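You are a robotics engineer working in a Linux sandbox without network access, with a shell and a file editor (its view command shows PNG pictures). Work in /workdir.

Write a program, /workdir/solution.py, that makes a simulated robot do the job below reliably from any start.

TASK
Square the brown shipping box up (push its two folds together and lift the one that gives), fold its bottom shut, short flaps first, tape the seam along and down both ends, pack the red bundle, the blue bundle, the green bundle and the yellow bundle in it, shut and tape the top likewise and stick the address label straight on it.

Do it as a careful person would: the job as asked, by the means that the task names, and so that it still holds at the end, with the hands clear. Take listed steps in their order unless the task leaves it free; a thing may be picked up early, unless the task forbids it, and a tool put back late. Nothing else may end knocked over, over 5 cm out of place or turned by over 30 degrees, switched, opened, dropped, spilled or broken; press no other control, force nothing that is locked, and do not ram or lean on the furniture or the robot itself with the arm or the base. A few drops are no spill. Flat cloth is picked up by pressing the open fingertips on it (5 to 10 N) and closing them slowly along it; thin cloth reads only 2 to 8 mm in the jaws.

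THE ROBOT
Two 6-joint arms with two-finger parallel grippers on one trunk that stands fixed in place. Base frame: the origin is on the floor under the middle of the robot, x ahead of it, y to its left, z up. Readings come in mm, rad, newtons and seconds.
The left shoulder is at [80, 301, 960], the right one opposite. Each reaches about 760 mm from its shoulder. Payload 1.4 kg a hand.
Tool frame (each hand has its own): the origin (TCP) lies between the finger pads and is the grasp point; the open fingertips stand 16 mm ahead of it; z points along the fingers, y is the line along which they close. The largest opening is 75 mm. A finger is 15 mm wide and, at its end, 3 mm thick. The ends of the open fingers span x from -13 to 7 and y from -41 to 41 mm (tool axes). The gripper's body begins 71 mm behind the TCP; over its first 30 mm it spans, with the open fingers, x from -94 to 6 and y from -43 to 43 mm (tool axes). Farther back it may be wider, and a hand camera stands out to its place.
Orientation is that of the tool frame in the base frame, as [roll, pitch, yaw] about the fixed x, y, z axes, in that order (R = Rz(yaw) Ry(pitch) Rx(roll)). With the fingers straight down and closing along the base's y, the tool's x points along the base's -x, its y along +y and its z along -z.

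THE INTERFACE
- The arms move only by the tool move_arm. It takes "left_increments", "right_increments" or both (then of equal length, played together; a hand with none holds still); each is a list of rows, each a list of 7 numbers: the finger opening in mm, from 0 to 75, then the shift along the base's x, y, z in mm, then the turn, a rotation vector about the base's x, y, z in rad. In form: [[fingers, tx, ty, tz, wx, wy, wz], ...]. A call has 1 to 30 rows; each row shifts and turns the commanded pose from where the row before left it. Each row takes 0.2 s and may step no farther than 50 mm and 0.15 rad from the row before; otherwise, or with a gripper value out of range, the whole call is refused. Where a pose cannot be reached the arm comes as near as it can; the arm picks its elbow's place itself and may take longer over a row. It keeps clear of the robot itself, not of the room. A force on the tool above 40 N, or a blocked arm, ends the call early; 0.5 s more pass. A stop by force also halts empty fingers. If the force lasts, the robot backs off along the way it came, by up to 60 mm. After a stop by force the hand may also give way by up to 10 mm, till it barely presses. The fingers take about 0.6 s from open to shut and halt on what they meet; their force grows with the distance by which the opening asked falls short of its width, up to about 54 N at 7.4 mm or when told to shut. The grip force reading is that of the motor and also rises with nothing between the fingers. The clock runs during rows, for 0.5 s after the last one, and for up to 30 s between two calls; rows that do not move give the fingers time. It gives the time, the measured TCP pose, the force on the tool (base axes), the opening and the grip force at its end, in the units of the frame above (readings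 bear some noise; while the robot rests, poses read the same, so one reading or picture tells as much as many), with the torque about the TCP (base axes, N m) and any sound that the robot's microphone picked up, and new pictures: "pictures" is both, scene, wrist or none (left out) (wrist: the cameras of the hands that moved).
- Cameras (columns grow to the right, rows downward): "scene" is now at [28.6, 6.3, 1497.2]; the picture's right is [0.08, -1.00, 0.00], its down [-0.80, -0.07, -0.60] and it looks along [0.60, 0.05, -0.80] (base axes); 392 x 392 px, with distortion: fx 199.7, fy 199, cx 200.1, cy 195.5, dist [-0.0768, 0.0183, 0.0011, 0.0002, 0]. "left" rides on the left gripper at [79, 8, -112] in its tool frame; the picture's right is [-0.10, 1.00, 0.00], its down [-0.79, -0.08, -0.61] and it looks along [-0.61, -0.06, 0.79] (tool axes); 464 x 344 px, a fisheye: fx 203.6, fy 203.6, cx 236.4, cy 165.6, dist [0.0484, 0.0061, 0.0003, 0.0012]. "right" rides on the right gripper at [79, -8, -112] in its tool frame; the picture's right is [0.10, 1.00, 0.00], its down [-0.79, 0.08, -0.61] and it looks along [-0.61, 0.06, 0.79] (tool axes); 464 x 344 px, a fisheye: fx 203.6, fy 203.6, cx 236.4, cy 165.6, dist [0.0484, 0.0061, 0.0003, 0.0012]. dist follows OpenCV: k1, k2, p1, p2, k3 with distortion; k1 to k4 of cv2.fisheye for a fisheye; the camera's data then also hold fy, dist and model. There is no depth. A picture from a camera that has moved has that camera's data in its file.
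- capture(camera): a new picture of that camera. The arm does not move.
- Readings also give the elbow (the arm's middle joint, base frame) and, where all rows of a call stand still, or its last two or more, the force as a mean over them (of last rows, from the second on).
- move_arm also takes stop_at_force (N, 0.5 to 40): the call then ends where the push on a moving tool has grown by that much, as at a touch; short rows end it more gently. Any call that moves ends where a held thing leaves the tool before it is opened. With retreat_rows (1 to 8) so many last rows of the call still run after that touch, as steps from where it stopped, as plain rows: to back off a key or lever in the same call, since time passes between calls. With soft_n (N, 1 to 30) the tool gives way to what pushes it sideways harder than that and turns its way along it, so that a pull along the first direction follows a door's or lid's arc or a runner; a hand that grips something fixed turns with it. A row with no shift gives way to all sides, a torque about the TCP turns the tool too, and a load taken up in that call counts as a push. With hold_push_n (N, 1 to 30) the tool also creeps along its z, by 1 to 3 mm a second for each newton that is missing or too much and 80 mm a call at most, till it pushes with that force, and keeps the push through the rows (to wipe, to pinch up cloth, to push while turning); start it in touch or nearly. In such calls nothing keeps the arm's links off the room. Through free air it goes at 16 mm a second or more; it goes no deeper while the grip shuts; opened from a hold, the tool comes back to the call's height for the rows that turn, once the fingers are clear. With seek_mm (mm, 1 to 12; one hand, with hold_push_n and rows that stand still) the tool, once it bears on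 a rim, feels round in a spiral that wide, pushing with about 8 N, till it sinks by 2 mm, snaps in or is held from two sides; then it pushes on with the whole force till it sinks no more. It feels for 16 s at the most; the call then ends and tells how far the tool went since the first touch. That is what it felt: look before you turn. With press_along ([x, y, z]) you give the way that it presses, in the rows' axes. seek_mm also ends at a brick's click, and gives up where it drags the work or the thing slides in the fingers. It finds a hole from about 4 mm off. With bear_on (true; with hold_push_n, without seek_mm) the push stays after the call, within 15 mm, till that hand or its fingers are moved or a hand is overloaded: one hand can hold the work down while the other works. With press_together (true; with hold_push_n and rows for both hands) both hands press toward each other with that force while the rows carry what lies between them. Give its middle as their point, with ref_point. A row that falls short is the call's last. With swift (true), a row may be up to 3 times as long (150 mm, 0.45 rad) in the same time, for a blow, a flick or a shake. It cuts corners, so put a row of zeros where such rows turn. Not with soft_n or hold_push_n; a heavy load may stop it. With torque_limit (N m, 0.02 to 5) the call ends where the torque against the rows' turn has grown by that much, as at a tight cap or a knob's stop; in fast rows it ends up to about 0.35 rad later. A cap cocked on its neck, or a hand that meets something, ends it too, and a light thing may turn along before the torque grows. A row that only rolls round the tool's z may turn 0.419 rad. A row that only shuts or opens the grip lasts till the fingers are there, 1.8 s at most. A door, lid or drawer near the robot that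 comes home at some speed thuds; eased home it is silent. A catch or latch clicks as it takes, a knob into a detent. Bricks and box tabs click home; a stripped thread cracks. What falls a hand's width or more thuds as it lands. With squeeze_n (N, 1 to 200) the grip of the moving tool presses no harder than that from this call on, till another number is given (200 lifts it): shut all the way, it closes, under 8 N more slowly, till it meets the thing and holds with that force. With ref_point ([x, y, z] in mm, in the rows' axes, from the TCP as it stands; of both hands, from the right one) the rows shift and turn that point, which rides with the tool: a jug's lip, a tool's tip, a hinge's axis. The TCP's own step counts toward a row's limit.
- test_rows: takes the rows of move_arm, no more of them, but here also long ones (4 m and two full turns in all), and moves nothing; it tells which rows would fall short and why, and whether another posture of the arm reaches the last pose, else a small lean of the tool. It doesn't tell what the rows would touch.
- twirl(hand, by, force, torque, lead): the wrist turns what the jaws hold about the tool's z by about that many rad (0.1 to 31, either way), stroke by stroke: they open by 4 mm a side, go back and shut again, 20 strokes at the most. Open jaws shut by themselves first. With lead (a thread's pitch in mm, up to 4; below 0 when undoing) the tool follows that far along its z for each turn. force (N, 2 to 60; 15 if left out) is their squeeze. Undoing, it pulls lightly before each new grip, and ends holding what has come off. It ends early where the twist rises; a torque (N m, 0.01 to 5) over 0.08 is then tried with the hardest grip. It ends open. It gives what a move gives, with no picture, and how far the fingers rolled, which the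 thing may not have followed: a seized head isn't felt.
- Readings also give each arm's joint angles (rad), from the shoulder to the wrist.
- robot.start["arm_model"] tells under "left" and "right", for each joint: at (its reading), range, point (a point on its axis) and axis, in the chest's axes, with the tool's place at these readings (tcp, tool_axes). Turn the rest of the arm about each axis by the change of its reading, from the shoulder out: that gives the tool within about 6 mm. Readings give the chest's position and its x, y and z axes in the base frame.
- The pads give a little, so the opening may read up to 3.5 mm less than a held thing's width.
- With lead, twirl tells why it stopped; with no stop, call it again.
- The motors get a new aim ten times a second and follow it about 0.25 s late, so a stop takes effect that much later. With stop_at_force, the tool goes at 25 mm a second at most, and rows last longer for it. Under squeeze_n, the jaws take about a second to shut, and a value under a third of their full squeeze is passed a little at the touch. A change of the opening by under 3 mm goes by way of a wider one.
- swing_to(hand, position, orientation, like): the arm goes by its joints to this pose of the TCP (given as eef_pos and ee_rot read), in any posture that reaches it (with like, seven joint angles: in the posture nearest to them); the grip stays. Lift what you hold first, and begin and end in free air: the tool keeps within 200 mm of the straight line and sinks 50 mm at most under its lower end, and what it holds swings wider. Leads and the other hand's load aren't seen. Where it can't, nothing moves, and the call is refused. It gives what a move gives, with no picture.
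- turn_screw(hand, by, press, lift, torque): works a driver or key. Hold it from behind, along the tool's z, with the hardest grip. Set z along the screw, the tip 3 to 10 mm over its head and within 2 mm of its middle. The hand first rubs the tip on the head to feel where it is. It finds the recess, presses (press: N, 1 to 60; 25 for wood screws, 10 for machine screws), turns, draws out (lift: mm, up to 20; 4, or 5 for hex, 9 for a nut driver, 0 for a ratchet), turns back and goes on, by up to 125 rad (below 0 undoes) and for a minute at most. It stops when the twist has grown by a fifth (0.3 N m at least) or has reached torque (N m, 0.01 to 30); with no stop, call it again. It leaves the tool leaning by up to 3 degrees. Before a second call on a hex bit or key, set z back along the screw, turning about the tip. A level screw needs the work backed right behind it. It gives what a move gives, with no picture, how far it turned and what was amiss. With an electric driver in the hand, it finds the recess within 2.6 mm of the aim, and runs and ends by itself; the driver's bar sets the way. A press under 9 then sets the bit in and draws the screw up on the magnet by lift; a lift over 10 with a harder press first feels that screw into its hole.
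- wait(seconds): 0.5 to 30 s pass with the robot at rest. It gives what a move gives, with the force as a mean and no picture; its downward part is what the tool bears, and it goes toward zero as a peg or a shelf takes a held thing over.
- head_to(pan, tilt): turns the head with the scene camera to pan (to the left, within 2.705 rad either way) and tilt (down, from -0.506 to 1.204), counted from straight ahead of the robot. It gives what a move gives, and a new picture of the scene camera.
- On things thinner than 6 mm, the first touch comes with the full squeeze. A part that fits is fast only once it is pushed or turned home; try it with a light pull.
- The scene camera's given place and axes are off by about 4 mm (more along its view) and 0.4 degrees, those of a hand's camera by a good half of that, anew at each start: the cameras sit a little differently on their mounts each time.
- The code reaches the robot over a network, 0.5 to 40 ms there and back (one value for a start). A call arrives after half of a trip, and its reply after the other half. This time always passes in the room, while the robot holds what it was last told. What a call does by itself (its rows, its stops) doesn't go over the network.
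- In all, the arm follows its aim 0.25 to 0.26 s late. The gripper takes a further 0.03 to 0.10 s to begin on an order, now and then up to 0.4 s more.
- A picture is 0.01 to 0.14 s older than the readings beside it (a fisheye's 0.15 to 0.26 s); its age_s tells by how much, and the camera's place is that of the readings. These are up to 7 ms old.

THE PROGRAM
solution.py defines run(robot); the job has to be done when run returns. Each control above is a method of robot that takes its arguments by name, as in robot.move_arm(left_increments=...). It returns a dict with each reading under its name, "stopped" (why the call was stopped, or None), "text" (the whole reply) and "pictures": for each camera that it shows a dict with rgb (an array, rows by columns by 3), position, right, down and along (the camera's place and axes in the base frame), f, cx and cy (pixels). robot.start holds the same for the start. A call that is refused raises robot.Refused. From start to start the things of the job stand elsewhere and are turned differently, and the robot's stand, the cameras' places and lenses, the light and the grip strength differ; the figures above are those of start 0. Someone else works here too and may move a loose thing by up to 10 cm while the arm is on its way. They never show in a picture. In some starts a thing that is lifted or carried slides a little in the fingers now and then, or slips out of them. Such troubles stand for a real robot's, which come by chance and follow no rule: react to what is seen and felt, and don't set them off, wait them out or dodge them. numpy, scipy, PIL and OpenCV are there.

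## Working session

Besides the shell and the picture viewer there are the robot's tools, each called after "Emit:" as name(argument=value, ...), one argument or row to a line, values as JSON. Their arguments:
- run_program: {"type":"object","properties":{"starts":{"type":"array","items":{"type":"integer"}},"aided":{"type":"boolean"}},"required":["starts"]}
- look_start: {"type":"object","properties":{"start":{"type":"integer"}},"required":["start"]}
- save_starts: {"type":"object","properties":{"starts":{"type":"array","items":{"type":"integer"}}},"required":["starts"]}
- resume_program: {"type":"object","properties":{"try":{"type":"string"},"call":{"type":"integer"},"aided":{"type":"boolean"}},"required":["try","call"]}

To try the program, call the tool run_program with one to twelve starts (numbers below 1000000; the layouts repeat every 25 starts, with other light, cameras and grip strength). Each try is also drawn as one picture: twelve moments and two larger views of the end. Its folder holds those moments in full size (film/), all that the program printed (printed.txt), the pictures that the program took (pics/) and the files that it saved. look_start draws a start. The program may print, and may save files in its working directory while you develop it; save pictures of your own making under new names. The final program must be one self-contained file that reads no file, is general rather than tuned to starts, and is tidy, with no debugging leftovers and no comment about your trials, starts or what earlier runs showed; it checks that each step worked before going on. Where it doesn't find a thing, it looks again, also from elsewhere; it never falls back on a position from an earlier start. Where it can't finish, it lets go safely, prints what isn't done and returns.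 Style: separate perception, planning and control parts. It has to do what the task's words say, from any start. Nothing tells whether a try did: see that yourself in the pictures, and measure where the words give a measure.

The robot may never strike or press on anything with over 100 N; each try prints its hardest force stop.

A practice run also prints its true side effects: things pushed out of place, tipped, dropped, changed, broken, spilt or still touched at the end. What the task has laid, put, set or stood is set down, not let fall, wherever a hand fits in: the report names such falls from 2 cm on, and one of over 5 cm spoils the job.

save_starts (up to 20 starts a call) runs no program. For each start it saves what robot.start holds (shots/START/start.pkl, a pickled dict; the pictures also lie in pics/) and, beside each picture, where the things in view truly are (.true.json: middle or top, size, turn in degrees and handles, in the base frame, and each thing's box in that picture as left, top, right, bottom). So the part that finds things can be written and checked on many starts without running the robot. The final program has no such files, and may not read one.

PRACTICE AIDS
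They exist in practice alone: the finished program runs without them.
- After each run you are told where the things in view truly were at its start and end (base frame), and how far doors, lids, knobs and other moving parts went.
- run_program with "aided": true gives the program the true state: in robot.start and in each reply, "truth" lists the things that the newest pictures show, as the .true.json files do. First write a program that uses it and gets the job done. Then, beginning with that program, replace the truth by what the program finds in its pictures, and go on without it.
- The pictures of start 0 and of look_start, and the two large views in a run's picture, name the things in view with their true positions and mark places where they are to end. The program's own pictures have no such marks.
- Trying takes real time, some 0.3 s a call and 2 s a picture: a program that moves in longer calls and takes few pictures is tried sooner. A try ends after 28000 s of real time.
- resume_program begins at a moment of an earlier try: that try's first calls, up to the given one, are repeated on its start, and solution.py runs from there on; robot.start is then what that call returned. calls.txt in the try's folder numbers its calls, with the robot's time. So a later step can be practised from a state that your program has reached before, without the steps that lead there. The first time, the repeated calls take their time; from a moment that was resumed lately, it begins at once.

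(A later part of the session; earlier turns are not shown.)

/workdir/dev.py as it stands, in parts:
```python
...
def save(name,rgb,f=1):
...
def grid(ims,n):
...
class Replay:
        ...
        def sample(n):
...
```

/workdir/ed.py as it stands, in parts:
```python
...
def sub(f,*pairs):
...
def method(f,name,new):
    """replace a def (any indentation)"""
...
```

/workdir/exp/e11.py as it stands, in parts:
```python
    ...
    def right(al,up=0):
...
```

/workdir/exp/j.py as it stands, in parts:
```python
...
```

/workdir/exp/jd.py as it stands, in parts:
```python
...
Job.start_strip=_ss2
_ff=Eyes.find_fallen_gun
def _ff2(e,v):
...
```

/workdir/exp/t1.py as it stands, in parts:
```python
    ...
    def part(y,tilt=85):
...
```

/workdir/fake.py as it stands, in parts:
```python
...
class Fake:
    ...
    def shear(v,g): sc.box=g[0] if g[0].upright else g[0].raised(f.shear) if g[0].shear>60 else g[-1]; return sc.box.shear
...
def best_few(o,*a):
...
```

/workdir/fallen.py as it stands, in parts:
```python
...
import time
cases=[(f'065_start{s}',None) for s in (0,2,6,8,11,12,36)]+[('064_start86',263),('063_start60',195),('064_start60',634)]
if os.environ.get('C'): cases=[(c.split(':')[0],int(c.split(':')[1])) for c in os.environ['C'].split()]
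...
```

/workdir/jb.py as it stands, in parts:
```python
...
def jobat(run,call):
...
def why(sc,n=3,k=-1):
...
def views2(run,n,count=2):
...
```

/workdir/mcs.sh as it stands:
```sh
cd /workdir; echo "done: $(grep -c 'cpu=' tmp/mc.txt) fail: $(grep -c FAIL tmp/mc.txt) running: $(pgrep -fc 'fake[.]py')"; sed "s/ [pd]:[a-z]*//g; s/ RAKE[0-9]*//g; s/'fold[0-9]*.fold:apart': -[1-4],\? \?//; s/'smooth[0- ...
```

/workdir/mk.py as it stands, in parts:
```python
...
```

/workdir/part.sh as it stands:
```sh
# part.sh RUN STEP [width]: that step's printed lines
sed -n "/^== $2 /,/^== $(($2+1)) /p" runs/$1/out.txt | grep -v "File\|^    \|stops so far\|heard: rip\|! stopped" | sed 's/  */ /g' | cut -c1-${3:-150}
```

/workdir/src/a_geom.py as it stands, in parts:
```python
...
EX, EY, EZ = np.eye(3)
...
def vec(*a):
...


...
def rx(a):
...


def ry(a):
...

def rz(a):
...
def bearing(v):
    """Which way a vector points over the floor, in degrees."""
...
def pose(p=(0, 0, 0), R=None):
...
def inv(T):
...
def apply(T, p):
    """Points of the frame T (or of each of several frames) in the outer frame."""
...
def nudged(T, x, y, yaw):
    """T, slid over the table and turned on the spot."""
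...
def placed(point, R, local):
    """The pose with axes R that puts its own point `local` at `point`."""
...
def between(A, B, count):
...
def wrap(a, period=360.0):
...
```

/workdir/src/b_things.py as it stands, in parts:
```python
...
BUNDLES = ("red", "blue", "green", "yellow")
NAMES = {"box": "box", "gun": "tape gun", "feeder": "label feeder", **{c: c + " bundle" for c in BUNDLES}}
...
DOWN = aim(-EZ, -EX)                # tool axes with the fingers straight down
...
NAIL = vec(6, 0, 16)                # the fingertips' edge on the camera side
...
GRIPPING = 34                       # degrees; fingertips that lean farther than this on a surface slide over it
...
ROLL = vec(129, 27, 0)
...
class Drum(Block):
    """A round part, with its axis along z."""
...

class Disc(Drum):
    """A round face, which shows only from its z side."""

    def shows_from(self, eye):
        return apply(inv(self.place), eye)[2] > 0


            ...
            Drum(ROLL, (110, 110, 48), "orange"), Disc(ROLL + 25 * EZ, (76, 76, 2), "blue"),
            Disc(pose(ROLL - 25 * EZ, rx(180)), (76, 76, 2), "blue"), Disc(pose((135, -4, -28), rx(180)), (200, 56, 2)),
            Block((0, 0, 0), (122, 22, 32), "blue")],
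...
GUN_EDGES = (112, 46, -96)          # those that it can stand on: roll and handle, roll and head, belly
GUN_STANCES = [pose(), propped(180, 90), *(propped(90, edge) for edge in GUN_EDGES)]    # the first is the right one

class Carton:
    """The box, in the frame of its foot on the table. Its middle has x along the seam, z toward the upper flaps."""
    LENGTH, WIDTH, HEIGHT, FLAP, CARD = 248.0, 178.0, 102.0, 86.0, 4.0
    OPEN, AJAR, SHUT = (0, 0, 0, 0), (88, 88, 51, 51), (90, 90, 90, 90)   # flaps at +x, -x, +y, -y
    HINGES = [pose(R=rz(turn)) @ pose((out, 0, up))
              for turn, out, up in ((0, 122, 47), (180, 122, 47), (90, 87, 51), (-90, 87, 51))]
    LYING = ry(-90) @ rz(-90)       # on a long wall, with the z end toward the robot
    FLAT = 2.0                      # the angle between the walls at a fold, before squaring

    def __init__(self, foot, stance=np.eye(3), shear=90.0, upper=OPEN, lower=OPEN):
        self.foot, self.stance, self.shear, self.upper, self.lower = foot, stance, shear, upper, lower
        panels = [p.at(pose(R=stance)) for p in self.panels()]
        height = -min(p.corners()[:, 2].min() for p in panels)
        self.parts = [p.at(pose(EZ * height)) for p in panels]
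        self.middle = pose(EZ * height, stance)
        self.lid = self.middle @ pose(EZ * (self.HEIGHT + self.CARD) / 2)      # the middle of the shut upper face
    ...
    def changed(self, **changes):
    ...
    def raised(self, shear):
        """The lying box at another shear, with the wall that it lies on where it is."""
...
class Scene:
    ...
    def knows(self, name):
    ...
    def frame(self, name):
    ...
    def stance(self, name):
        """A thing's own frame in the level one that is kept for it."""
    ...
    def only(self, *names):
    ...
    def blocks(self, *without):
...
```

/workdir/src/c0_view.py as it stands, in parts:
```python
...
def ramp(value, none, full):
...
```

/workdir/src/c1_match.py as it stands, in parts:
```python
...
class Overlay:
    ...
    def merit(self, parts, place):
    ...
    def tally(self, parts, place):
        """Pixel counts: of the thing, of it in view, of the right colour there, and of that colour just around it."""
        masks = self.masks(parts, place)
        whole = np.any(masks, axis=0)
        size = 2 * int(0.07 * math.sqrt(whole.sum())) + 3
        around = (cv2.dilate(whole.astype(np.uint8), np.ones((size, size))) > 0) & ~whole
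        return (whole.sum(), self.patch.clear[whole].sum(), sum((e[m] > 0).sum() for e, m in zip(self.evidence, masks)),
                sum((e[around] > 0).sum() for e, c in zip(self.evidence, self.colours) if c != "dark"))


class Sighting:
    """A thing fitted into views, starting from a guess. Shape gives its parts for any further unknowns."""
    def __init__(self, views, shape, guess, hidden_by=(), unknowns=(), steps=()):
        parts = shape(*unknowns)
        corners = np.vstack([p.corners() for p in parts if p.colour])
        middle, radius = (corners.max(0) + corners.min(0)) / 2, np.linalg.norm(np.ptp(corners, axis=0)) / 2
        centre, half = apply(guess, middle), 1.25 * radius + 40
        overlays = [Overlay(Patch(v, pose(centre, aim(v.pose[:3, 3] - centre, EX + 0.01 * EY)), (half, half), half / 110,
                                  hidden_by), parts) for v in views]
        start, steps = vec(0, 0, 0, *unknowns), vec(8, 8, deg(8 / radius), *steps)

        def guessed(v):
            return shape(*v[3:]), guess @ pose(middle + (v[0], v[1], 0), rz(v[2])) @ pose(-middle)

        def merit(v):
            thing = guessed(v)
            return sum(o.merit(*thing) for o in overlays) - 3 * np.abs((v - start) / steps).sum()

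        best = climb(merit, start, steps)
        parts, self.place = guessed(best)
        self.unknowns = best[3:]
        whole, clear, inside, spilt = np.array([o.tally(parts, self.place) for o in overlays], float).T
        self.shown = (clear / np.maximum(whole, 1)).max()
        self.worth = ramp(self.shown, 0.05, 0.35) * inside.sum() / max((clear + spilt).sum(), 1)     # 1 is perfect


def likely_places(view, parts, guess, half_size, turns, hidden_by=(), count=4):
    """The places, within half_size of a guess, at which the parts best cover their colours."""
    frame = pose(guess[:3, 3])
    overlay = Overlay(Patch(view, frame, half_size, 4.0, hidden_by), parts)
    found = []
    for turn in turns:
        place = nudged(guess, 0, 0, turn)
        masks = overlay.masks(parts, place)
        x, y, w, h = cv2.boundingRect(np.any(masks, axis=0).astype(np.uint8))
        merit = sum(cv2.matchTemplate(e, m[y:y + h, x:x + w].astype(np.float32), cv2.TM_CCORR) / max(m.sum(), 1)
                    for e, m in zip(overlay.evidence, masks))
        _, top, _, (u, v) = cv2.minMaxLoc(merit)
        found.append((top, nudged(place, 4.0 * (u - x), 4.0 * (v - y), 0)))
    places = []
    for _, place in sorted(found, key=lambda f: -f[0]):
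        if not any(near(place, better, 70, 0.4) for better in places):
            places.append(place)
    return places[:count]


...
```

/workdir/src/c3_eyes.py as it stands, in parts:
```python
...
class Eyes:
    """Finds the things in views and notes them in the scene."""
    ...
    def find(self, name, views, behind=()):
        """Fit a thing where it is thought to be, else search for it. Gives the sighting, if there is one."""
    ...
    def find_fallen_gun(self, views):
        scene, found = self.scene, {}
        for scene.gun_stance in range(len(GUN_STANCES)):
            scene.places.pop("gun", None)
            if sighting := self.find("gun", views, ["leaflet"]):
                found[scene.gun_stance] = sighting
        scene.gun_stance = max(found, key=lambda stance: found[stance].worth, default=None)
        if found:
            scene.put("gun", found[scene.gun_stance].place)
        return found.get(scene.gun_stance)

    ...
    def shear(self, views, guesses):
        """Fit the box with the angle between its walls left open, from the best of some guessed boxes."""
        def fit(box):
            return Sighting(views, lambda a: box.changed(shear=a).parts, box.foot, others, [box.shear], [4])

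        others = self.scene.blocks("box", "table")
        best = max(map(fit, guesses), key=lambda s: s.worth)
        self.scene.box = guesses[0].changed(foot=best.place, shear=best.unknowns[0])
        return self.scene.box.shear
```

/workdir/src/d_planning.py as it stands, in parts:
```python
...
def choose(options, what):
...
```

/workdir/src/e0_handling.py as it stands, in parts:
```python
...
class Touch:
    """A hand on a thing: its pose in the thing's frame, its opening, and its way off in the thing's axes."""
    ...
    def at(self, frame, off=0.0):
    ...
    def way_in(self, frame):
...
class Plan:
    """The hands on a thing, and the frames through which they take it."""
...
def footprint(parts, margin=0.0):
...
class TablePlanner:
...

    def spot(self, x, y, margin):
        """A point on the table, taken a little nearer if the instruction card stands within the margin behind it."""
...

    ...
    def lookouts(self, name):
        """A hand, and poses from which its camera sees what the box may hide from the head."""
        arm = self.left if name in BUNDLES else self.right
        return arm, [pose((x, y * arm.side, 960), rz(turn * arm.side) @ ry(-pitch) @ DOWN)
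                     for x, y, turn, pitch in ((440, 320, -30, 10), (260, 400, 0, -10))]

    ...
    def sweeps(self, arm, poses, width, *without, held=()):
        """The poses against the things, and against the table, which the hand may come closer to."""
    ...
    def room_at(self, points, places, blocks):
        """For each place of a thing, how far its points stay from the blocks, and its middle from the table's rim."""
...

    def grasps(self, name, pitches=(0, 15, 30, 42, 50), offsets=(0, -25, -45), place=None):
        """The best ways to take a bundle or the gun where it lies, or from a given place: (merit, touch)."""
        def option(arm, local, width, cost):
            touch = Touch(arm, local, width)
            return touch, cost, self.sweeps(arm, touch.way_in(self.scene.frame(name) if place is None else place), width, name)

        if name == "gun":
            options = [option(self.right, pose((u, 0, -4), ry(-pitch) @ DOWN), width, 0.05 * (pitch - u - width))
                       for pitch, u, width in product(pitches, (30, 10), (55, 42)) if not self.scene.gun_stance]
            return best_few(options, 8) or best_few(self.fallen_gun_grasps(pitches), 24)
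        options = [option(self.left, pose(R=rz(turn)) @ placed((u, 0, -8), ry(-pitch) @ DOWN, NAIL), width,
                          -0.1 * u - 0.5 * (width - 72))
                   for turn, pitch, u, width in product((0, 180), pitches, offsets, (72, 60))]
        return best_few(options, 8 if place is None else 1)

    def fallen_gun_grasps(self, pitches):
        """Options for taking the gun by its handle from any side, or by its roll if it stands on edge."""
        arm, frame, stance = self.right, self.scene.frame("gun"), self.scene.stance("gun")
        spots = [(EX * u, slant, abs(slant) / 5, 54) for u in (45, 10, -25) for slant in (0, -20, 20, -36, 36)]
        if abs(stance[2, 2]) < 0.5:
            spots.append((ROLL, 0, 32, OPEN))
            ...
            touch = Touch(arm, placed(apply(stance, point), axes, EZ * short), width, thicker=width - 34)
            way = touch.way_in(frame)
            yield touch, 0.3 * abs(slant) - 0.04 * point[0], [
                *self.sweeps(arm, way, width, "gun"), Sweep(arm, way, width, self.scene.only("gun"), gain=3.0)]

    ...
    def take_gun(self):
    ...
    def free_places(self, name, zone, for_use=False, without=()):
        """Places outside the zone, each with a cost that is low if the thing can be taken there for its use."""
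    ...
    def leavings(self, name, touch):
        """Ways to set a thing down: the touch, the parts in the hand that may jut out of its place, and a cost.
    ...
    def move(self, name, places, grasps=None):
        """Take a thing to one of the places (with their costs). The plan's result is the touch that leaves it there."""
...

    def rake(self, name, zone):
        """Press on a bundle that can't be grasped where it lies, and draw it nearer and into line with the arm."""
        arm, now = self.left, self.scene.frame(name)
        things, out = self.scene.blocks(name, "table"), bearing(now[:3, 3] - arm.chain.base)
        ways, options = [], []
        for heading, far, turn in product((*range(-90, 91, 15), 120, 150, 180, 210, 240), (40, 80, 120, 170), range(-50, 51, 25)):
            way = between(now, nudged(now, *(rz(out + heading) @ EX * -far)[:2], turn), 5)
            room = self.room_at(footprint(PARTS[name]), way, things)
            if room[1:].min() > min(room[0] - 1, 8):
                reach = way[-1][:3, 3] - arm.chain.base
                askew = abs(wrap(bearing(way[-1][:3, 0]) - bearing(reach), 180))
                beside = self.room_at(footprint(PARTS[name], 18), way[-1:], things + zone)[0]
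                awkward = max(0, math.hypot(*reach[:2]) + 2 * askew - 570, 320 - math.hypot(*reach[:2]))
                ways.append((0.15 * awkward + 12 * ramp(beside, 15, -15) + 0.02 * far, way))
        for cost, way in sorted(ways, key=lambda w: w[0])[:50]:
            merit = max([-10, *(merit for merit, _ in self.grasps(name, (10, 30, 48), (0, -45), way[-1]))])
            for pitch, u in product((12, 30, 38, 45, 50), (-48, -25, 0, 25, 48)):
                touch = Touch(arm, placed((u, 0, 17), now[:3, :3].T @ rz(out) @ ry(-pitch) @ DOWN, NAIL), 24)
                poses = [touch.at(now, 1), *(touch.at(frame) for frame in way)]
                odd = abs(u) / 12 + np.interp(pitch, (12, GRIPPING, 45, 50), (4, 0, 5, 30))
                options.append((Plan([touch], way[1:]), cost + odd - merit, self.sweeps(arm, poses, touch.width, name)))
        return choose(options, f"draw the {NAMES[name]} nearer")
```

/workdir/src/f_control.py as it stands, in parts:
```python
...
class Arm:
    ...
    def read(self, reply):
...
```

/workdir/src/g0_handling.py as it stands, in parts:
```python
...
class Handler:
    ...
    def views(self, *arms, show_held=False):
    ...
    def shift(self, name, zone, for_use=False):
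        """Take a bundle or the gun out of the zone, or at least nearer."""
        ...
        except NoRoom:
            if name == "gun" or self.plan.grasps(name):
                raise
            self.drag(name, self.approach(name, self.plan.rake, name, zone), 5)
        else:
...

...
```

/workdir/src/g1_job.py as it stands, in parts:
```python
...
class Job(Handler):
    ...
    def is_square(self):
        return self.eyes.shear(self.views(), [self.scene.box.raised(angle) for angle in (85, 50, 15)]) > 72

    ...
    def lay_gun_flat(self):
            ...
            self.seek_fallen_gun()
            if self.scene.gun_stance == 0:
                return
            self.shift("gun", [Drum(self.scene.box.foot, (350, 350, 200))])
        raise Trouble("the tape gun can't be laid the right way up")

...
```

View /workdir/tmp/a.png

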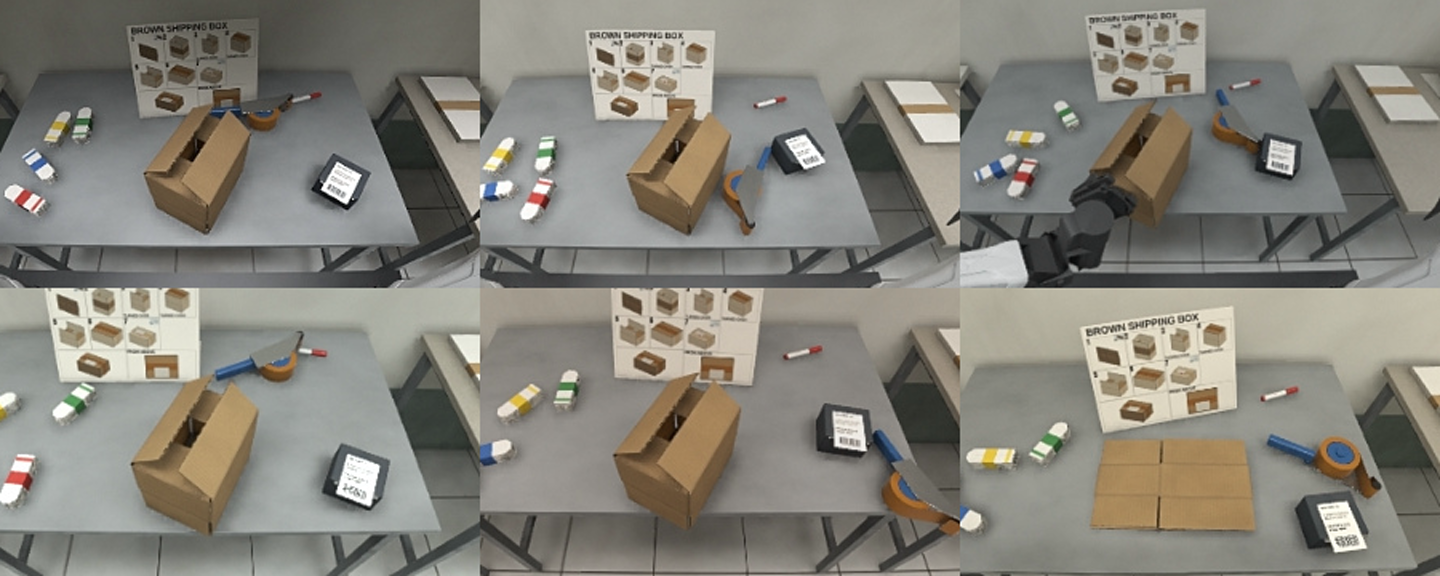

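```bash
cd /workdir && cat > tmp/d.py <<'E'
exec(open('/workdir/jb.py').read())
for s,n in ((114,232),(129,246),(126,217),(110,260)):
    job=jobat(f'071_start{s}',n); sc=job.scene; P=job.plan
    g=P.grasps('gun'); print(s,sc.gun_stance,len(g),[round(m) for m,_ in g],len(P.free_places('gun',[Drum(sc.box.foot,(350,350,200))])),len(P.free_places('gun',[])))
    if not g: why(sc,3)
    else:
        print([len(P.leavings('gun',t)) for _,t in g])
        try: P.move('gun',P.free_places('gun',[])); print('ok')
        except NoRoom: why(sc,3)
E
python3 tmp/d.py; sh part.sh 071_start128 5 | cut -c1-160 | sed -n 5,16p; python3 trace.py 071_start128 184 200 | cut -c1-170
```

```text
114 1 1 [-5] 257 404
[4]
ok
129 1 0 [] 89 153
    right opt56 sweep2 2 slack j4:28@0 table:4@3/[  6 -30  16] feeder:-2@3/[-68  49 -35] gun:-1@3/[  6 -27 -35]
    right opt28 sweep2 -2 slack j4:40@0 table:-1@3/[  6 -30  16] gun:-2@1/[  6 -27  -4]
    right opt107 sweep1 -3 slack j4:48@0 table:3@3/[  6 -30  16] feeder:-4@3/[-57  45 -25] gun:7@3/[  97  -14 -103]
126 1 0 [] 103 176
    right opt39 sweep2 -17 slack j3:-12@3 table:8@2/[ 6 30 16] gun:-14@2/[  6  27 -35]
    right opt19 sweep0 -19 slack j3:-25@3 gun:-3@1/[  6  42 -14]
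    right opt9 sweep0 -48 slack j3:-37@3 gun:9@0/[  6 -30  16]
110 1 1 [-6] 338 457
[2]
ok
[163] see2 gun [ 492 -516] 47 moved4 err[-7 -7 1] 
DROP 18 31 [ 593. -301. 1071.]
Trying again: injected drop.
[175] stance None None None true [[594.0, -278.0, 761.0]] 176
[178] stance 1 0.55 [ 585. -275. 767.] true [[594.0, -278.0, 761.0]] 176
[180] see1 box [441 18] -27 moved4 tilt90
[181] tape ........................
[182] see1 box [438 21] -28 moved4 tilt90
[183] see1 gun NOT FOUND 
[184] see1 gun NOT FOUND 
[188] see2 gun [ 595 -271] 124 moved2 err[-25 -20 -3] 
[193] see2 gun [ 593 -271] 123 moved2 err[-27 -20 -4] 
185 t308 r(440 -319 962) e(-1 1 2) r(0 -0 0) P(0 0 0) F(-5 1 -2) w75 
187 t309 l(199 559 999) e(-1 -1 -1) r(-0 0 0) P(0 0 0) F(2 2 0) w75 r(440 -318 962) e(-0 2 2) r(-0 -0 1) P(0 0 0) F(-5 0 -2) w75 
189 t313 r(198 -563 1000) e(-2 -3 -0) r(-0 0 -0) P(0 0 0) F(2 -4 1) w75 
190 t319 r(580 -308 843) e(-3 2 1) r(-0 0 1) P(0 0 0) F(-5 1 0) w54 
192 t320 l(199 559 999) e(-2 -1 -1) r(-0 0 0) P(0 0 0) F(1 2 0) w75 r(581 -308 843) e(-1 2 1) r(-0 -0 1) P(0 0 0) F(-5 2 1) w54 
194 t324 r(577 -307 838) e(-2 3 -4) r(0 1 1) P(0 0 0) F(5 -2 -2) w54 
195 t325 r(579 -308 843) e(-0 2 1) r(0 0 0) P(0 0 0) F(5 -1 -1) w54 
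196 t326 r(593 -301 775) e(-1 -2 2) r(-0 -0 -0) P(0 0 0) F(-5 1 2) w54 
197 t327 r(599 -301 776) e(4 -2 3) r(-0 -1 -0) P(0 0 0) F(-6 0 1) w54 
198 t328 r(598 -301 774) e(4 -2 2) r(-0 -1 -0) P(0 0 0) F(-4 0 2) w54 
199 t330 r(602 -302 779) e(8 -2 7) r(0 -2 -0) P(0 0 0) F(-5 -0 4) w24 
200 t332 r(579 -310 838) e(-1 -1 -4) r(-0 1 0) P(0 0 0) F(3 0 -3) w22 
```

```bash
cd /workdir && sed -i 's/propped(180, 90)/propped(176, 180)/' src/b_things.py && cat > tmp/d.py <<'E'
exec(open('/workdir/jb.py').read())
ims=[]; Eyes.SURE['gun']=.2
for s,n in ((128,193),(128,188),(128,183),(114,230),(114,227),(129,241)):
    job,vs=views2(f'071_start{s}',n,1); sc=job.scene; sc.gun_stance=1; sc.places.pop('gun',0); r=job.eyes.find('gun',vs,['leaflet'])
    if not r: print(s,n,None); continue
    G=r.place@sc.stance('gun'); print(s,n,round(r.worth,2),round(r.shown,2),G[:3,3].round())
    x,y=np.meshgrid(np.arange(-80,270,.75),np.arange(-80,110,.75)); im=vs[0].sample(apply(G,np.dstack([x,y,0*x-27]))).copy()
    for gx in range(-50,270,50):
        for gy in (-50,0,50): cv2.circle(im,(int((gx+80)/.75),int((gy+80)/.75)),2,(0,255,0) if gx or gy else (255,0,0),-1)
    ims.append(im)
save('a',grid(ims,3),1)
E
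python3 tmp/d.py
```

```text
128 193 None
128 188 0.7 0.67 [ 590. -276.  760.]
128 183 None
114 230 0.81 0.65 [ 527. -237.  760.]
114 227 None
129 241 0.65 0.97 [ 520. -515.  760.]
```

View /workdir/tmp/a.png

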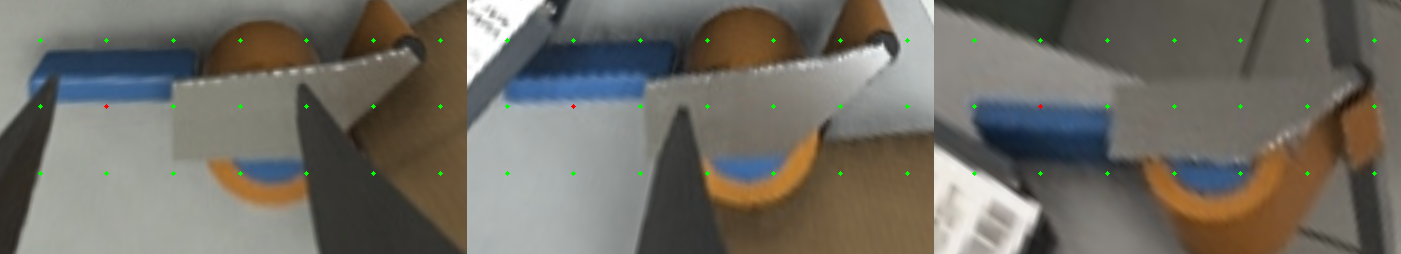

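```bash
cd /workdir && cat > tmp/e.py <<'E'
exec(open('/workdir/ed.py').read())
sub('b_','''class Disc(Drum):
    """A round face, which shows only from its z side."""

    def shows_from(self, eye):
        return apply(inv(self.place), eye)[2] > 0
''','''class Face(Block):
    """A thin part that shows only from its z side."""

    def shows_from(self, eye):
        return apply(inv(self.place), eye)[2] > 0


class Disc(Face, Drum):
    """A round face."""
''','Disc(pose((135, -4, -28), rx(180)), (200, 56, 2))','Face(pose((115, 9, -28), rx(180)), (126, 62, 2))')
sub('c3','''            return Sighting(views, lambda a: box.changed(shear=a).parts, box.foot, others, [box.shear], [4])

''','''            return Sighting(views, lambda angle: sheared(angle).parts, box.foot, others, [box.shear], [4])

        def sheared(angle):
            return guesses[0].changed(shear=np.clip(angle, Carton.FLAT, Carton.OVERBENT))

''','guesses[0].changed(foot=best.place, shear=best.unknowns[0])','sheared(*best.unknowns).changed(foot=best.place)')
sub('b_','''    FLAT = 2.0                      # the angle between the walls at a fold, before squaring''','''    FLAT, OVERBENT = 2.0, 135.0     # the least and the greatest shear: the angle between the walls at a fold''')
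sub('g1','''        return self.eyes.shear(self.views(), [self.scene.box.raised(angle) for angle in (85, 50, 15)]) > 72''','''        return 72 < self.eyes.shear(self.views(), [self.scene.box.raised(angle) for angle in (85, 50, 15)]) < 120''',
'self.shift("gun", [Drum(self.scene.box.foot, (350, 350, 200))])','self.shift("gun", [])')
E
python3 tmp/e.py; cat > tmp/d.py <<'E'
exec(open('/workdir/jb.py').read())
Eyes.SURE['gun']=.2
for run,n,c,true in [(f'071_start{s}',n,c,t) for s,n,c,t in ((128,193,2,1),(128,183,1,1),(114,230,2,1),(114,227,1,1),(129,241,1,1),(110,255,1,1),(126,212,1,1),(113,248,1,0),(113,251,2,0),(131,289,1,0),(131,292,2,0),(125,247,1,2),(127,236,1,2),(112,256,1,0))]+[('064_start86',274,1,2),('064_start86',276,2,2)]:
    job,vs=views2(run,n,c); sc=job.scene; o=[]
    for sc.gun_stance in range(5):
        sc.places.pop('gun',None); s=job.eyes.find('gun',vs,['leaflet']); o.append(('%.2f'%s.worth if s else ' -- ')+' *'[sc.gun_stance==true])
    print(run,n,c,*o)
E
python3 tmp/d.py
```

```text
071_start128 193 2  --   0.69* 0.56   --    --  
071_start128 183 1  --    -- *  --    --    --  
071_start114 230 2  --   0.64*  --   0.22  0.40 
071_start114 227 1  --    -- *  --    --    --  
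071_start129 241 1  --   0.71* 0.46   --    --  
071_start110 255 1  --   0.66*  --    --    --  
071_start126 212 1  --   0.56*  --    --    --  
071_start113 248 1 0.68* 0.70   --   0.55   --  
071_start113 251 2 0.70* 0.66  0.34  0.44   --  
071_start131 289 1 0.62* 0.62   --   0.52   --  
071_start131 292 2 0.70* 0.63  0.39  0.27  0.34 
071_start125 247 1 0.50  0.53  0.73*  --   0.67 
071_start127 236 1 0.42  0.51  0.61* 0.44  0.60 
071_start112 256 1 0.67* 0.60   --   0.51   --  
064_start86 274 1  --    --    -- * 0.43   --  
064_start86 276 2  --    --   0.67* 0.41  0.53 
```

```bash
cd /workdir && cat > tmp/e.py <<'E'
exec(open('/workdir/ed.py').read())
sub('c1','''        self.unknowns = best[3:]
''','''        self.unknowns = best[3:]
        self.explains = merit(best) * half ** 2     # how much of the picture; for comparing different shapes
''')
sub('c3','found[stance].worth','found[stance].explains')
E
python3 tmp/e.py; sed -i "s/'%.2f'%s.worth if s/'%4.0f'%(s.explains\/1e6) if s/" tmp/d.py; cp tmp/d.py stances.py; python3 stances.py;  cat > tmp/d.py <<'E'
exec(open('/workdir/jb.py').read())
for run,n,k in (('071_start128',183,1),('071_start114',227,1),('064_start86',274,2)):
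    job,vs=views2(run,n,1); sc=job.scene; sc.gun_stance=k
    parts, others = sc.parts('gun'), sc.blocks('gun', "table",'leaflet')
    middle, half, turns = Eyes.REGIONS['gun']
    for g in likely_places(vs[0], parts, sc.places["table"] @ pose(middle), half, turns, others):
        s=Sighting(vs, lambda: parts, g, others); print((g@sc.stance('gun'))[:2,3].round(), '%.2f %.2f'%(s.worth, s.shown),end=' | ')
    print()
E
python3 tmp/d.py
```

```text
071_start128 193 2  --     47*   18   --    --  
071_start128 183 1  --    -- *  --    --    --  
071_start114 230 2  --     53*  --    -46   -24 
071_start114 227 1  --    -- *  --    --    --  
071_start129 241 1  --     56*   -2   --    --  
071_start110 255 1  --     29*  --    --    --  
071_start126 212 1  --     20*  --    --    --  
071_start113 248 1   45*   44   --     12   --  
071_start113 251 2  107*   89   -42     0   --  
071_start131 289 1   39*   35   --     12   --  
071_start131 292 2  136*   99   -16  -106   -68 
071_start125 247 1   19    37    92*  --     76 
071_start127 236 1   -2    27    32*    2    30 
071_start112 256 1   67*   46   --     10   --  
064_start86 274 1  --    --    -- *   -7   --  
064_start86 276 2  --    --     58*   -8    24 
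[386.  -9.] 0.00 0.00 | [412.  32.] 0.00 0.00 | [654.   7.] 0.00 0.01 | [622. -79.] 0.00 0.02 | 
[398.  56.] 0.00 0.03 | [429.  35.] 0.00 0.00 | [599. -13.] 0.00 0.02 | [421.  -4.] 0.00 0.02 | 
[ 626. -639.] 0.00 0.00 | [ 730. -588.] 0.00 0.00 | [626. -75.] 0.00 0.00 | [ 495. -549.] 0.00 0.00 | 
```

```bash
cd /workdir && cat > tmp/e.py <<'E'
exec(open('/workdir/ed.py').read())
sub('c1','''        x, y, w, h = cv2.boundingRect(np.any(masks, axis=0).astype(np.uint8))
        merit = sum(cv2.matchTemplate(e, m[y:y + h, x:x + w].astype(np.float32), cv2.TM_CCORR) / max(m.sum(), 1)
                    for e, m in zip(overlay.evidence, masks))
        _, top, _, (u, v) = cv2.minMaxLoc(merit)
''','''        whole = np.any(masks, axis=0)
        x, y, w, h = cv2.boundingRect(np.uint8(whole))
        shown, *merits = (cv2.matchTemplate(np.float32(image), np.float32(m[y:y + h, x:x + w]), cv2.TM_CCORR)
                          / max(m.sum(), 1) for image, m in zip([overlay.patch.clear, *overlay.evidence], [whole, *masks]))
        _, top, _, (u, v) = cv2.minMaxLoc(sum(merits) - 2 * ramp(shown, 0.35, 0.15))
''')
E
python3 tmp/e.py; python3 stances.py; cat percept.py; ls runs | sed 's/_start.*//' | uniq -c | tr '\n' ' '
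```

```text
071_start128 193 2 -135     2*  -83   --    --  
071_start128 183 1  --    -26*  --    --    --  
071_start114 230 2  -64    53*  --    -46   -47 
071_start114 227 1  --      6*  --    --    --  
071_start129 241 1   -1    56*   -2   --    -36 
071_start110 255 1  --     29*  --    --    --  
071_start126 212 1  -31    20*  -17   -48    -8 
071_start113 248 1   45*   44   --     12   --  
071_start113 251 2  107*   89   -42     0   -64 
071_start131 289 1   39*   35   -20    12   --  
071_start131 292 2  136*   99   -16  -106   -68 
071_start125 247 1   19    37    92*  -10    76 
071_start127 236 1   -2    27    32*    1    30 
071_start112 256 1   67*   46    -2    18    -3 
064_start86 274 1  --    -13    11*   -8    -1 
064_start86 276 2  --    --     53*   -9    25 
# percept.py RUN... : re-find loose things in every scene view of aided runs (from no knowledge and from the truth)
exec(open('/workdir/dev.py').read())
from fake import rich
import collections
def one(run):
    L=load(run); g=replay(L); out=collections.defaultdict(list)
    for r in L:
        if r['call']!='capture': g.note(r); continue
        if 'scene' not in r['pictures'] or not r.get('state') or r['n']<24 or r['n']%3: continue
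        st=rich(pickle.loads(r['state']))
        for h,a in g.arms.items(): a.__dict__.update(st[h])
        g.head_mount=st['head']; v=viewof(g,r,'scene'); T=true_places({t['name']:t for t in r['truth']})
        T={k:t@pose(R=rz(180*(k in BUNDLES))) for k,t in T.items() if k in st['scene']['places']}
        for n in T:
            for known in(0,1):
                S=Scene(); S.__dict__.update(st['scene']); S.places={**S.places,**T}
                if not known: del S.places[n]
                ok=Eyes(S).find(n,[v]); e=off(S.places[n],T[n]) if ok else None
                out[known,'miss' if not ok else 'ok' if abs(e).max()<12 else 'BAD'].append(f"{r['n']}{n[:3]}"+(str(e.round().astype(int)) if ok else ''))
    print(run,*[f'{k}:{len(v)}'+(' '+' '.join(v[:6]) if k[1]=='BAD' else '') for k,v in sorted(out.items())],flush=True)
import multiprocessing as mp
mp.Pool(2).map(one,sys.argv[1:],1)
      1 002       3 003       1 004       1 005       1 006       1 007       1 008       1 009       1 010       1 011       1 012       1 013       1 014       1 015       1 016       1 017       1 018       1 019       1 020       1 021       1 022       1 023       1 024       1 025       1 026       3 027       1 028       1 029       1 030       1 031       1 032       1 033       1 034       1 035       1 036       8 037       4 038       4 039       1 040       1 041       1 042       1 043       1 044       1 045       1 046       2 047       2 048       2 049       1 050       1 051       3 052       6 053       1 054       6 055       1 056       6 057       6 058       6 059      12 060      12 061       1 062      10 063      12 064       8 065      12 066       2 067       1 068       1 069       5 070      12 071 
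```

```bash
cd /workdir && sh mcs.sh | grep "FAIL\|done"; R="071_start110 071_start112 071_start114 071_start128 063_start60 064_start60"; timeout 280 python3 percept.py $R 2>&1 | sort | cut -c1-260; mv src src_new; cp -r bak/src_071 src; timeout 280 python3 percept.py $R 2>&1 | sort | cut -c1-260; rm -r src; mv src_new src
```

```text
done: 25 fail: 1 running: 3
168/0 FAIL 9 packing the green bundle: the green bundle is out of the hand's reach @lay_ready413<take_bundle436<pack418 box[435.   0.] 0  t=459 cpu=64
063_start60 (0, 'miss'):20 (0, 'ok'):90 (1, 'BAD'):5 87gre[ -4 -10  22] 87yel[ -1 -54  40] 87fee[-10  20   1] 123gre[-12   5  -2] 126gre[-12   4   0] (1, 'miss'):12 (1, 'ok'):93
064_start60 (0, 'BAD'):3 36gun[-13   3  -1] 141fee[-8 14  0] 279fee[-20   5  90] (0, 'miss'):35 (0, 'ok'):92 (1, 'BAD'):4 36gun[-12   3  -2] 141fee[-7 14  0] 153fee[-8 13  1] 660gun[-12   4  -2] (1, 'miss'):31 (1, 'ok'):95
071_start110 (0, 'miss'):25 (0, 'ok'):92 (1, 'BAD'):4 123yel[-33  -3  10] 123fee[-7 21  1] 177fee[-5 13  0] 180fee[-5 13  0] (1, 'miss'):12 (1, 'ok'):101
071_start112 (0, 'BAD'):13 132yel[ -13   -2 -180] 147gre[-12  -3  -3] 162gre[-13  -5   5] 174gre[-15   3  -3] 198gre[-13   0   2] 213gre[-13   0   2] (0, 'miss'):39 (0, 'ok'):69 (1, 'BAD'):8 75yel[-6 -5 17] 87yel[21 15 28] 114gre[-14   0   0] 147gre[-12  -4  -
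071_start114 (0, 'miss'):41 (0, 'ok'):58 (1, 'miss'):38 (1, 'ok'):61
071_start128 (0, 'miss'):32 (0, 'ok'):72 (1, 'BAD'):1 186gun[-72  31   2] (1, 'miss'):23 (1, 'ok'):80
063_start60 (0, 'miss'):20 (0, 'ok'):90 (1, 'BAD'):5 87gre[ -4 -10  22] 87yel[ -1 -54  40] 87fee[-10  20   1] 123gre[-12   5  -2] 126gre[-12   4   0] (1, 'miss'):12 (1, 'ok'):93
064_start60 (0, 'BAD'):3 36gun[-13   3  -1] 141fee[-8 14  0] 279fee[-20   5  90] (0, 'miss'):35 (0, 'ok'):92 (1, 'BAD'):4 36gun[-12   3  -2] 141fee[-7 13  0] 153fee[-8 13  1] 660gun[-12   4  -2] (1, 'miss'):31 (1, 'ok'):95
071_start110 (0, 'miss'):25 (0, 'ok'):92 (1, 'BAD'):4 123yel[-33  -3  10] 123fee[-7 21  1] 177fee[-5 13  0] 180fee[-5 13  0] (1, 'miss'):12 (1, 'ok'):101
071_start112 (0, 'BAD'):13 132yel[ -13   -2 -180] 147gre[-12  -4  -4] 162gre[-13  -5   5] 174gre[-15   3  -3] 198gre[-12   1   5] 213gre[-12   1   5] (0, 'miss'):39 (0, 'ok'):69 (1, 'BAD'):8 75yel[-6 -5 17] 87yel[21 15 28] 114gre[-14   0   0] 147gre[-12  -4  -
071_start114 (0, 'miss'):41 (0, 'ok'):58 (1, 'miss'):38 (1, 'ok'):61
071_start128 (0, 'miss'):32 (0, 'ok'):72 (1, 'miss'):24 (1, 'ok'):80
```

```bash
cd /workdir && cat > tmp/e.py <<'E'
exec(open('/workdir/ed.py').read())
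method('e0','rake','''    def rake(self, name, zone):
        """Press on a thing that can't be grasped where it lies, and draw it nearer and into line with the arm."""
        now, parts, stance = self.scene.frame(name), self.scene.parts(name), self.scene.stance(name)
        arm, things = self.arm_for(name), self.scene.blocks(name, "table")
        out = rz(bearing((now @ stance)[:3, 3] - arm.chain.base))
        spots, turns = [(vec(u, 0, 17), abs(u) / 12) for u in (-48, -25, 0, 25, 48)], range(-50, 51, 25)
        if name == "gun":
            top = apply(stance, ROLL) + EZ * (55 - 28 * abs(stance[2, 2]))
            spots, turns = [(top - now[:3, :3].T @ out @ EX * nearer, nearer / 6) for nearer in (0, 30)], [0]
        ways, options = [], []
        for heading, far, turn in product((*range(-90, 91, 15), *range(120, 241, 30)), (40, 80, 120, 170), turns):
            way = between(now, nudged(now, *(out @ rz(heading) @ EX * -far)[:2], turn), 5)
            room, end = self.room_at(footprint(parts), way, things), way[-1] @ stance
            if room[1:].min() > min(room[0] - 1, 8):
                reach = end[:2, 3] - arm.chain.base[:2]
                askew = abs(wrap(bearing(end[:3, 0]) - bearing(reach), 180))
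                beside = self.room_at(footprint(parts, 18), way[-1:], things + zone)[0]
                awkward = max(0, math.hypot(*reach) + 2 * askew - 570, 320 - math.hypot(*reach))
                ways.append((0.15 * awkward + 12 * ramp(beside, 15, -15) + 0.02 * far, way))
        for cost, way in sorted(ways, key=lambda w: w[0])[:50]:
            merit = max([-10, *(merit for merit, _ in self.grasps(name, (10, 30, 48), (0, -45), way[-1]))])
            for pitch, (spot, odd) in product((12, 30, 38, 45, 50), spots):
                touch = Touch(arm, placed(spot, now[:3, :3].T @ out @ ry(-pitch) @ DOWN, NAIL), 24)
                poses = [touch.at(now, 1), *(touch.at(frame) for frame in way)]
                odd += np.interp(pitch, (12, GRIPPING, 45, 50), (4, 0, 5, 30))
                options.append((Plan([touch], way[1:]), cost + odd - merit, self.sweeps(arm, poses, touch.width, name)))
        return choose(options, f"draw the {NAMES[name]} nearer")
''')
method('e0','grasps','''    def grasps(self, name, pitches=(0, 15, 30, 42, 50), offsets=(0, -25, -45), place=None):
        """The best ways (merit, touch) to take a bundle or the gun where it lies, or the best one at a given place."""
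        def option(local, width, cost):
            touch = Touch(self.arm_for(name), local, width)
            return touch, cost, self.sweeps(touch.arm, touch.way_in(place), width, name)

        place, count = (self.scene.frame(name), 8) if place is None else (place, 1)
        if name == "gun":
            options = [option(pose((u, 0, -4), ry(-pitch) @ DOWN), width, 0.05 * (pitch - u - width))
                       for pitch, u, width in product(pitches, (30, 10), (55, 42)) if not self.scene.gun_stance]
            return best_few(options, count) or best_few(self.fallen_gun_grasps(pitches, place), 3 * count)
        return best_few((option(pose(R=rz(turn)) @ placed((u, 0, -8), ry(-pitch) @ DOWN, NAIL), width,
                                -0.1 * u - 0.5 * (width - 72))
                         for turn, pitch, u, width in product((0, 180), pitches, offsets, (72, 60))), count)
''')
sub('e0','def fallen_gun_grasps(self, pitches):','def fallen_gun_grasps(self, pitches, place):','''        arm, frame, stance = self.right, self.scene.frame("gun"), self.scene.stance("gun")
''','''        arm, stance, gun = self.right, self.scene.stance("gun"), [part.at(place) for part in self.scene.parts("gun")]
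''','way = touch.way_in(frame)','way = touch.way_in(place)','self.scene.only("gun"), gain=3.0','gun, gain=3.0',
'''    def spot(self''','''    def arm_for(self, name):
        return self.left if name in BUNDLES else self.right

    def spot(self''','''        arm = self.left if name in BUNDLES else self.right
''','''        arm = self.arm_for(name)
''')
sub('g0','''            if name == "gun" or self.plan.grasps(name):''','''            if self.plan.grasps(name):''','self.plan.rake, name, zone), 5)','self.plan.rake, name, zone), 10 if name == "gun" else 5)')
sub('g1','''            if self.scene.gun_stance == 0:
                return
''','''            if self.scene.gun_stance == 0:
                return
''')
E
python3 tmp/e.py; grep -n "def bearing" -A2 src/a_geom.py; FROM=7 WHY=2 SHOW=8 python3 fake.py 168 2>&1 | cut -c1-200;  sh mcs.sh | grep "FAIL\|done"
```

```text
49:def bearing(v):
50-    """Which way a vector points over the floor, in degrees."""
51-    return deg(math.atan2(v[1], v[0]))
168/0 FAIL 9 packing the green bundle: the green bundle is out of the hand's reach @lay_ready413<take_bundle436<pack418 box[435.   0.] 0 p:red p:blu RAKE30  t=459 cpu=17
done: 30 fail: 1 running: 0
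168/0 FAIL 9 packing the green bundle: the green bundle is out of the hand's reach @lay_ready413<take_bundle436<pack418 box[435.   0.] 0  t=459 cpu=64
```

View /workdir/tmp/a.png

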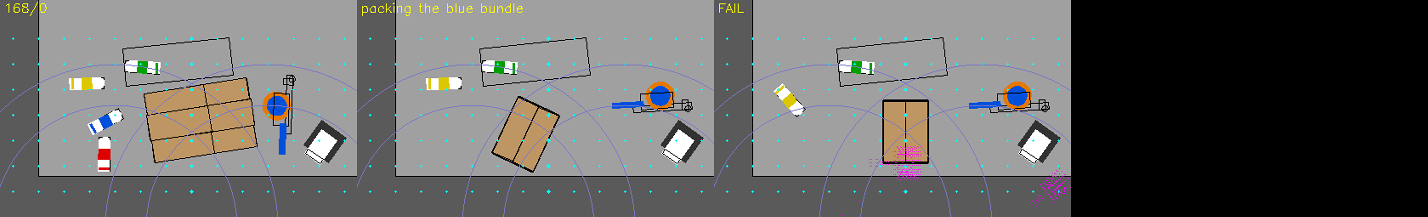

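```bash
cd /workdir && python3 - <<'E'
s=open('/workdir/exp/jd.py').read()
a=s.index('_ff=Eyes'); b=s.index('_of=Job')
open('/workdir/exp/j.py','a').write('TRIES=4\n'+s[a:b])
open('/workdir/exp/jd.py','w').write(s)
open('/workdir/exp/jg.py','w').write(open('/workdir/exp/j.py').read()+'''
def _tg(job):
    if not job.scene.knows('gun') and not job.right.thing: job.scene.gun_stance=None
    job.take_gun()
Job.tape=_tg
''')
E
python3 mk.py exp/jg.py 071_start114 230 5 5
```

```text
(no output)
```

Emit:
resume_program(
  try="071_start114",
  call=230,
  aided=true,
)

```text
start 114: the program ran to its end; ended at 573 s after 127 calls; force stops 0; side effects: none; picture: runs/072_start114/film.png
truly, at the start (base frame, mm): red bundle middle [392.0, 443.0, 757.0], turned -12.0 degrees; brown shipping box inside top [471.0, 186.0, 828.0], turned -73.0 degrees; blue bundle middle [421.0, 597.0, 757.0], turned 101.0 degrees; green bundle middle [558.0, 465.0, 757.0], turned 7.0 degrees; yellow bundle middle [558.0, 618.0, 757.0], turned 168.0 degrees; address label middle [535.0, -362.0, 815.0], turned -70.0 degrees; brown shipping box back bottom flap middle [473.0, 9.0, 752.0], turned to 0.0 degrees (shut 90.0, open 0.0); brown shipping box front bottom flap middle [424.0, 172.0, 742.0], turned to 0.0 degrees (shut 90.0, open 0.0); brown shipping box left bottom flap middle [417.0, 206.0, 749.0], turned to 0.0 degrees (shut 90.0, open 0.0); brown shipping box back wall middle [563.0, 36.0, 752.0], turned to 178.0 degrees (shut 90.0, open 0.0); blue tape gun middle [523.0, -163.0, 769.0], turned 5.0 degrees; brown shipping box left wall middle [503.0, 233.0, 749.0], turned to 2.0 degrees (shut 90.0, open 0.0); brown shipping box back top flap middle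 [653.0, 64.0, 752.0], turned to 0.0 degrees (shut 90.0, open 0.0)
truly, at the end (base frame, mm): brown shipping box middle [400.0, -62.0, 876.0], turned -27.0 degrees; red bundle middle [392.0, 443.0, 757.0], turned -12.0 degrees; brown shipping box inside top [439.0, 15.0, 921.0], turned -27.0 degrees; blue bundle middle [421.0, 597.0, 757.0], turned 101.0 degrees; green bundle middle [558.0, 465.0, 757.0], turned 7.0 degrees; yellow bundle middle [558.0, 618.0, 757.0], turned 168.0 degrees; address label middle [535.0, -362.0, 815.0], turned -70.0 degrees; blue tape gun middle [323.0, -544.0, 827.0], turned 20.0 degrees
truly, parts that move: brown shipping box back bottom flap turns from 90 (shut) to 0 (open) degrees: 0 at the start, 0 to 90.3 on the way, 52.9 at the end; brown shipping box front bottom flap turns from 90 (shut) to 0 (open) degrees: 0 at the start, -0.6 to 90.3 on the way, 51.7 at the end; brown shipping box left bottom flap turns from 90 (shut) to 0 (open) degrees: 0 at the start, -0.3 to 154.9 on the way, 91.5 at the end; brown shipping box back wall turns from 90 (shut) to 0 (open) degrees: 178 at the start, 45 to 178 on the way, 92.3 at the end; brown shipping box left wall turns from 90 (shut) to 0 (open) degrees: 2 at the start, 2 to 135 on the way, 87.7 at the end; brown shipping box back top flap turns from 90 (shut) to 0 (open) degrees: 0 at the start, -0.3 to 1.4 on the way, -0.2 at the end; brown shipping box left top flap turns from 90 (shut) to 0 (open) degrees: 0 at the start, -0.3 to 0.8 on the way, 0.7 at the end; brown shipping box front top flap turns from 90 (shut) to 0 (open) degrees: 1.3 at the start, 1.3 to 1.3 on the way, 1.3 at the end
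```

```bash
cd /workdir && grep -v "see. box\|tape \.\." runs/072*/out.txt | cut -c1-150 | tail -22; python3 mk.py exp/jg.py 071_start129 244 5 5
```

```text
  File "solution.py", line 1945, in attempt
    return step(*args)
  File "solution.py", line 2851, in _tg
    job.take_gun()
    ~~~~~~~~~~~~^^
  File "solution.py", line 2417, in take_gun
    self.lay_gun_flat()
    ~~~~~~~~~~~~~~~~~^^
  File "solution.py", line 2412, in lay_gun_flat
    self.shift("gun", [])
    ~~~~~~~~~~^^^^^^^^^^^
  File "solution.py", line 2104, in shift
    plan = self.pick(name, lambda: self.plan.move(name, self.plan.free_places(name, zone, for_use)))
  File "solution.py", line 2050, in pick
    plan = self.approach(name, planning, *args)
  File "solution.py", line 2014, in approach
    self.locate(name)
    ~~~~~~~~~~~^^^^^^
  File "solution.py", line 1999, in locate
    raise Trouble(f"the {NAMES[name]} isn't to be seen")
<run_path>.Trouble: the tape gun isn't to be seen
END call 357 real 289 cpu 69
```

Emit:
resume_program(
  try="071_start129",
  call=244,
  aided=true,
)

```text
start 129: the program ran to its end; ended at 593 s after 161 calls; force stops 0; side effects: none; picture: runs/073_start129/film.png
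truly, at the start (base frame, mm): red bundle middle [454.0, 350.0, 757.0], turned 14.0 degrees; brown shipping box inside top [445.0, 159.0, 828.0], turned -88.0 degrees; blue bundle middle [510.0, 534.0, 757.0], turned 108.0 degrees; green bundle middle [744.0, 361.0, 757.0], turned 179.0 degrees; yellow bundle middle [689.0, 492.0, 757.0], turned -36.0 degrees; address label middle [548.0, -399.0, 815.0], turned -100.0 degrees; brown shipping box back bottom flap middle [403.0, -13.0, 752.0], turned to 0.0 degrees (shut 90.0, open 0.0); brown shipping box front bottom flap middle [396.0, 157.0, 742.0], turned to 0.0 degrees (shut 90.0, open 0.0); brown shipping box left bottom flap middle [398.0, 192.0, 749.0], turned to 0.0 degrees (shut 90.0, open 0.0); brown shipping box back wall middle [496.0, -9.0, 752.0], turned to 178.0 degrees (shut 90.0, open 0.0); brown shipping box left wall middle [488.0, 195.0, 749.0], turned to 2.0 degrees (shut 90.0, open 0.0); brown shipping box back top flap middle [590.0, -6.0, 752.0], turned to 0.0 degrees (shut 90.0, open 0.0); brown shipping box left top flap middle [578.0, 199.0, 749.0], turned to 0.0 degrees (shut 90.0, open 0.0); blue tape gun middle [571.0, -214.0, 769.0], turned -1.0 degrees
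truly, at the end (base frame, mm): brown shipping box middle [419.0, -56.0, 876.0], turned -28.0 degrees; red bundle middle [439.0, 605.0, 757.0], turned 68.0 degrees; brown shipping box inside top [459.0, 21.0, 921.0], turned -28.0 degrees; blue bundle middle [514.0, 532.0, 757.0], turned 106.0 degrees; green bundle middle [744.0, 361.0, 757.0], turned 179.0 degrees; yellow bundle middle [689.0, 492.0, 757.0], turned -36.0 degrees; address label middle [548.0, -399.0, 815.0], turned -100.0 degrees; blue tape gun middle [521.0, -515.0, 767.0], turned -165.0 degrees; label feeder middle [574.0, -404.0, 777.0], turned -100.0 degrees
truly, parts that move: brown shipping box back bottom flap turns from 90 (shut) to 0 (open) degrees: 0 at the start, 0 to 90.3 on the way, 53 at the end; brown shipping box front bottom flap turns from 90 (shut) to 0 (open) degrees: 0 at the start, -2.5 to 90.3 on the way, 51.8 at the end; brown shipping box left bottom flap turns from 90 (shut) to 0 (open) degrees: 0 at the start, -0.1 to 152.2 on the way, 90 at the end; brown shipping box back wall turns from 90 (shut) to 0 (open) degrees: 178 at the start, 45 to 178 on the way, 92.3 at the end; brown shipping box left wall turns from 90 (shut) to 0 (open) degrees: 2 at the start, 2 to 135 on the way, 87.7 at the end; brown shipping box back top flap turns from 90 (shut) to 0 (open) degrees: 0 at the start, 0 to 1.7 on the way, -0 at the end; brown shipping box left top flap turns from 90 (shut) to 0 (open) degrees: 0 at the start, -0.2 to 0.8 on the way, 0.4 at the end; brown shipping box front top flap turns from 90 (shut) to 0 (open) degrees: 1.5 at the start, 1.5 to 1.5 on the way, 1.5 at the end
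```

```bash
cd /workdir && grep -v "see. box\|tape \.\." runs/073*/out.txt | cut -c1-150 | tail -22
```

```text
  File "solution.py", line 1945, in attempt
    return step(*args)
  File "solution.py", line 2851, in _tg
    job.take_gun()
    ~~~~~~~~~~~~^^
  File "solution.py", line 2417, in take_gun
    self.lay_gun_flat()
    ~~~~~~~~~~~~~~~~~^^
  File "solution.py", line 2412, in lay_gun_flat
    self.shift("gun", [])
    ~~~~~~~~~~^^^^^^^^^^^
  File "solution.py", line 2108, in shift
    self.drag(name, self.approach(name, self.plan.rake, name, zone), 10 if name == "gun" else 5)
                    ~~~~~~~~~~~~~^^^^^^^^^^^^^^^^^^^^^^^^^^^^^^^^^^
  File "solution.py", line 2025, in approach
    plan = planning(*args)
  File "solution.py", line 1323, in rake
    return choose(options, f"draw the {NAMES[name]} nearer")
  File "solution.py", line 1022, in choose
    raise NoRoom(f"there is no room or reach to {what}")
<run_path>.NoRoom: there is no room or reach to draw the tape gun nearer
END call 405 real 408 cpu 69
```

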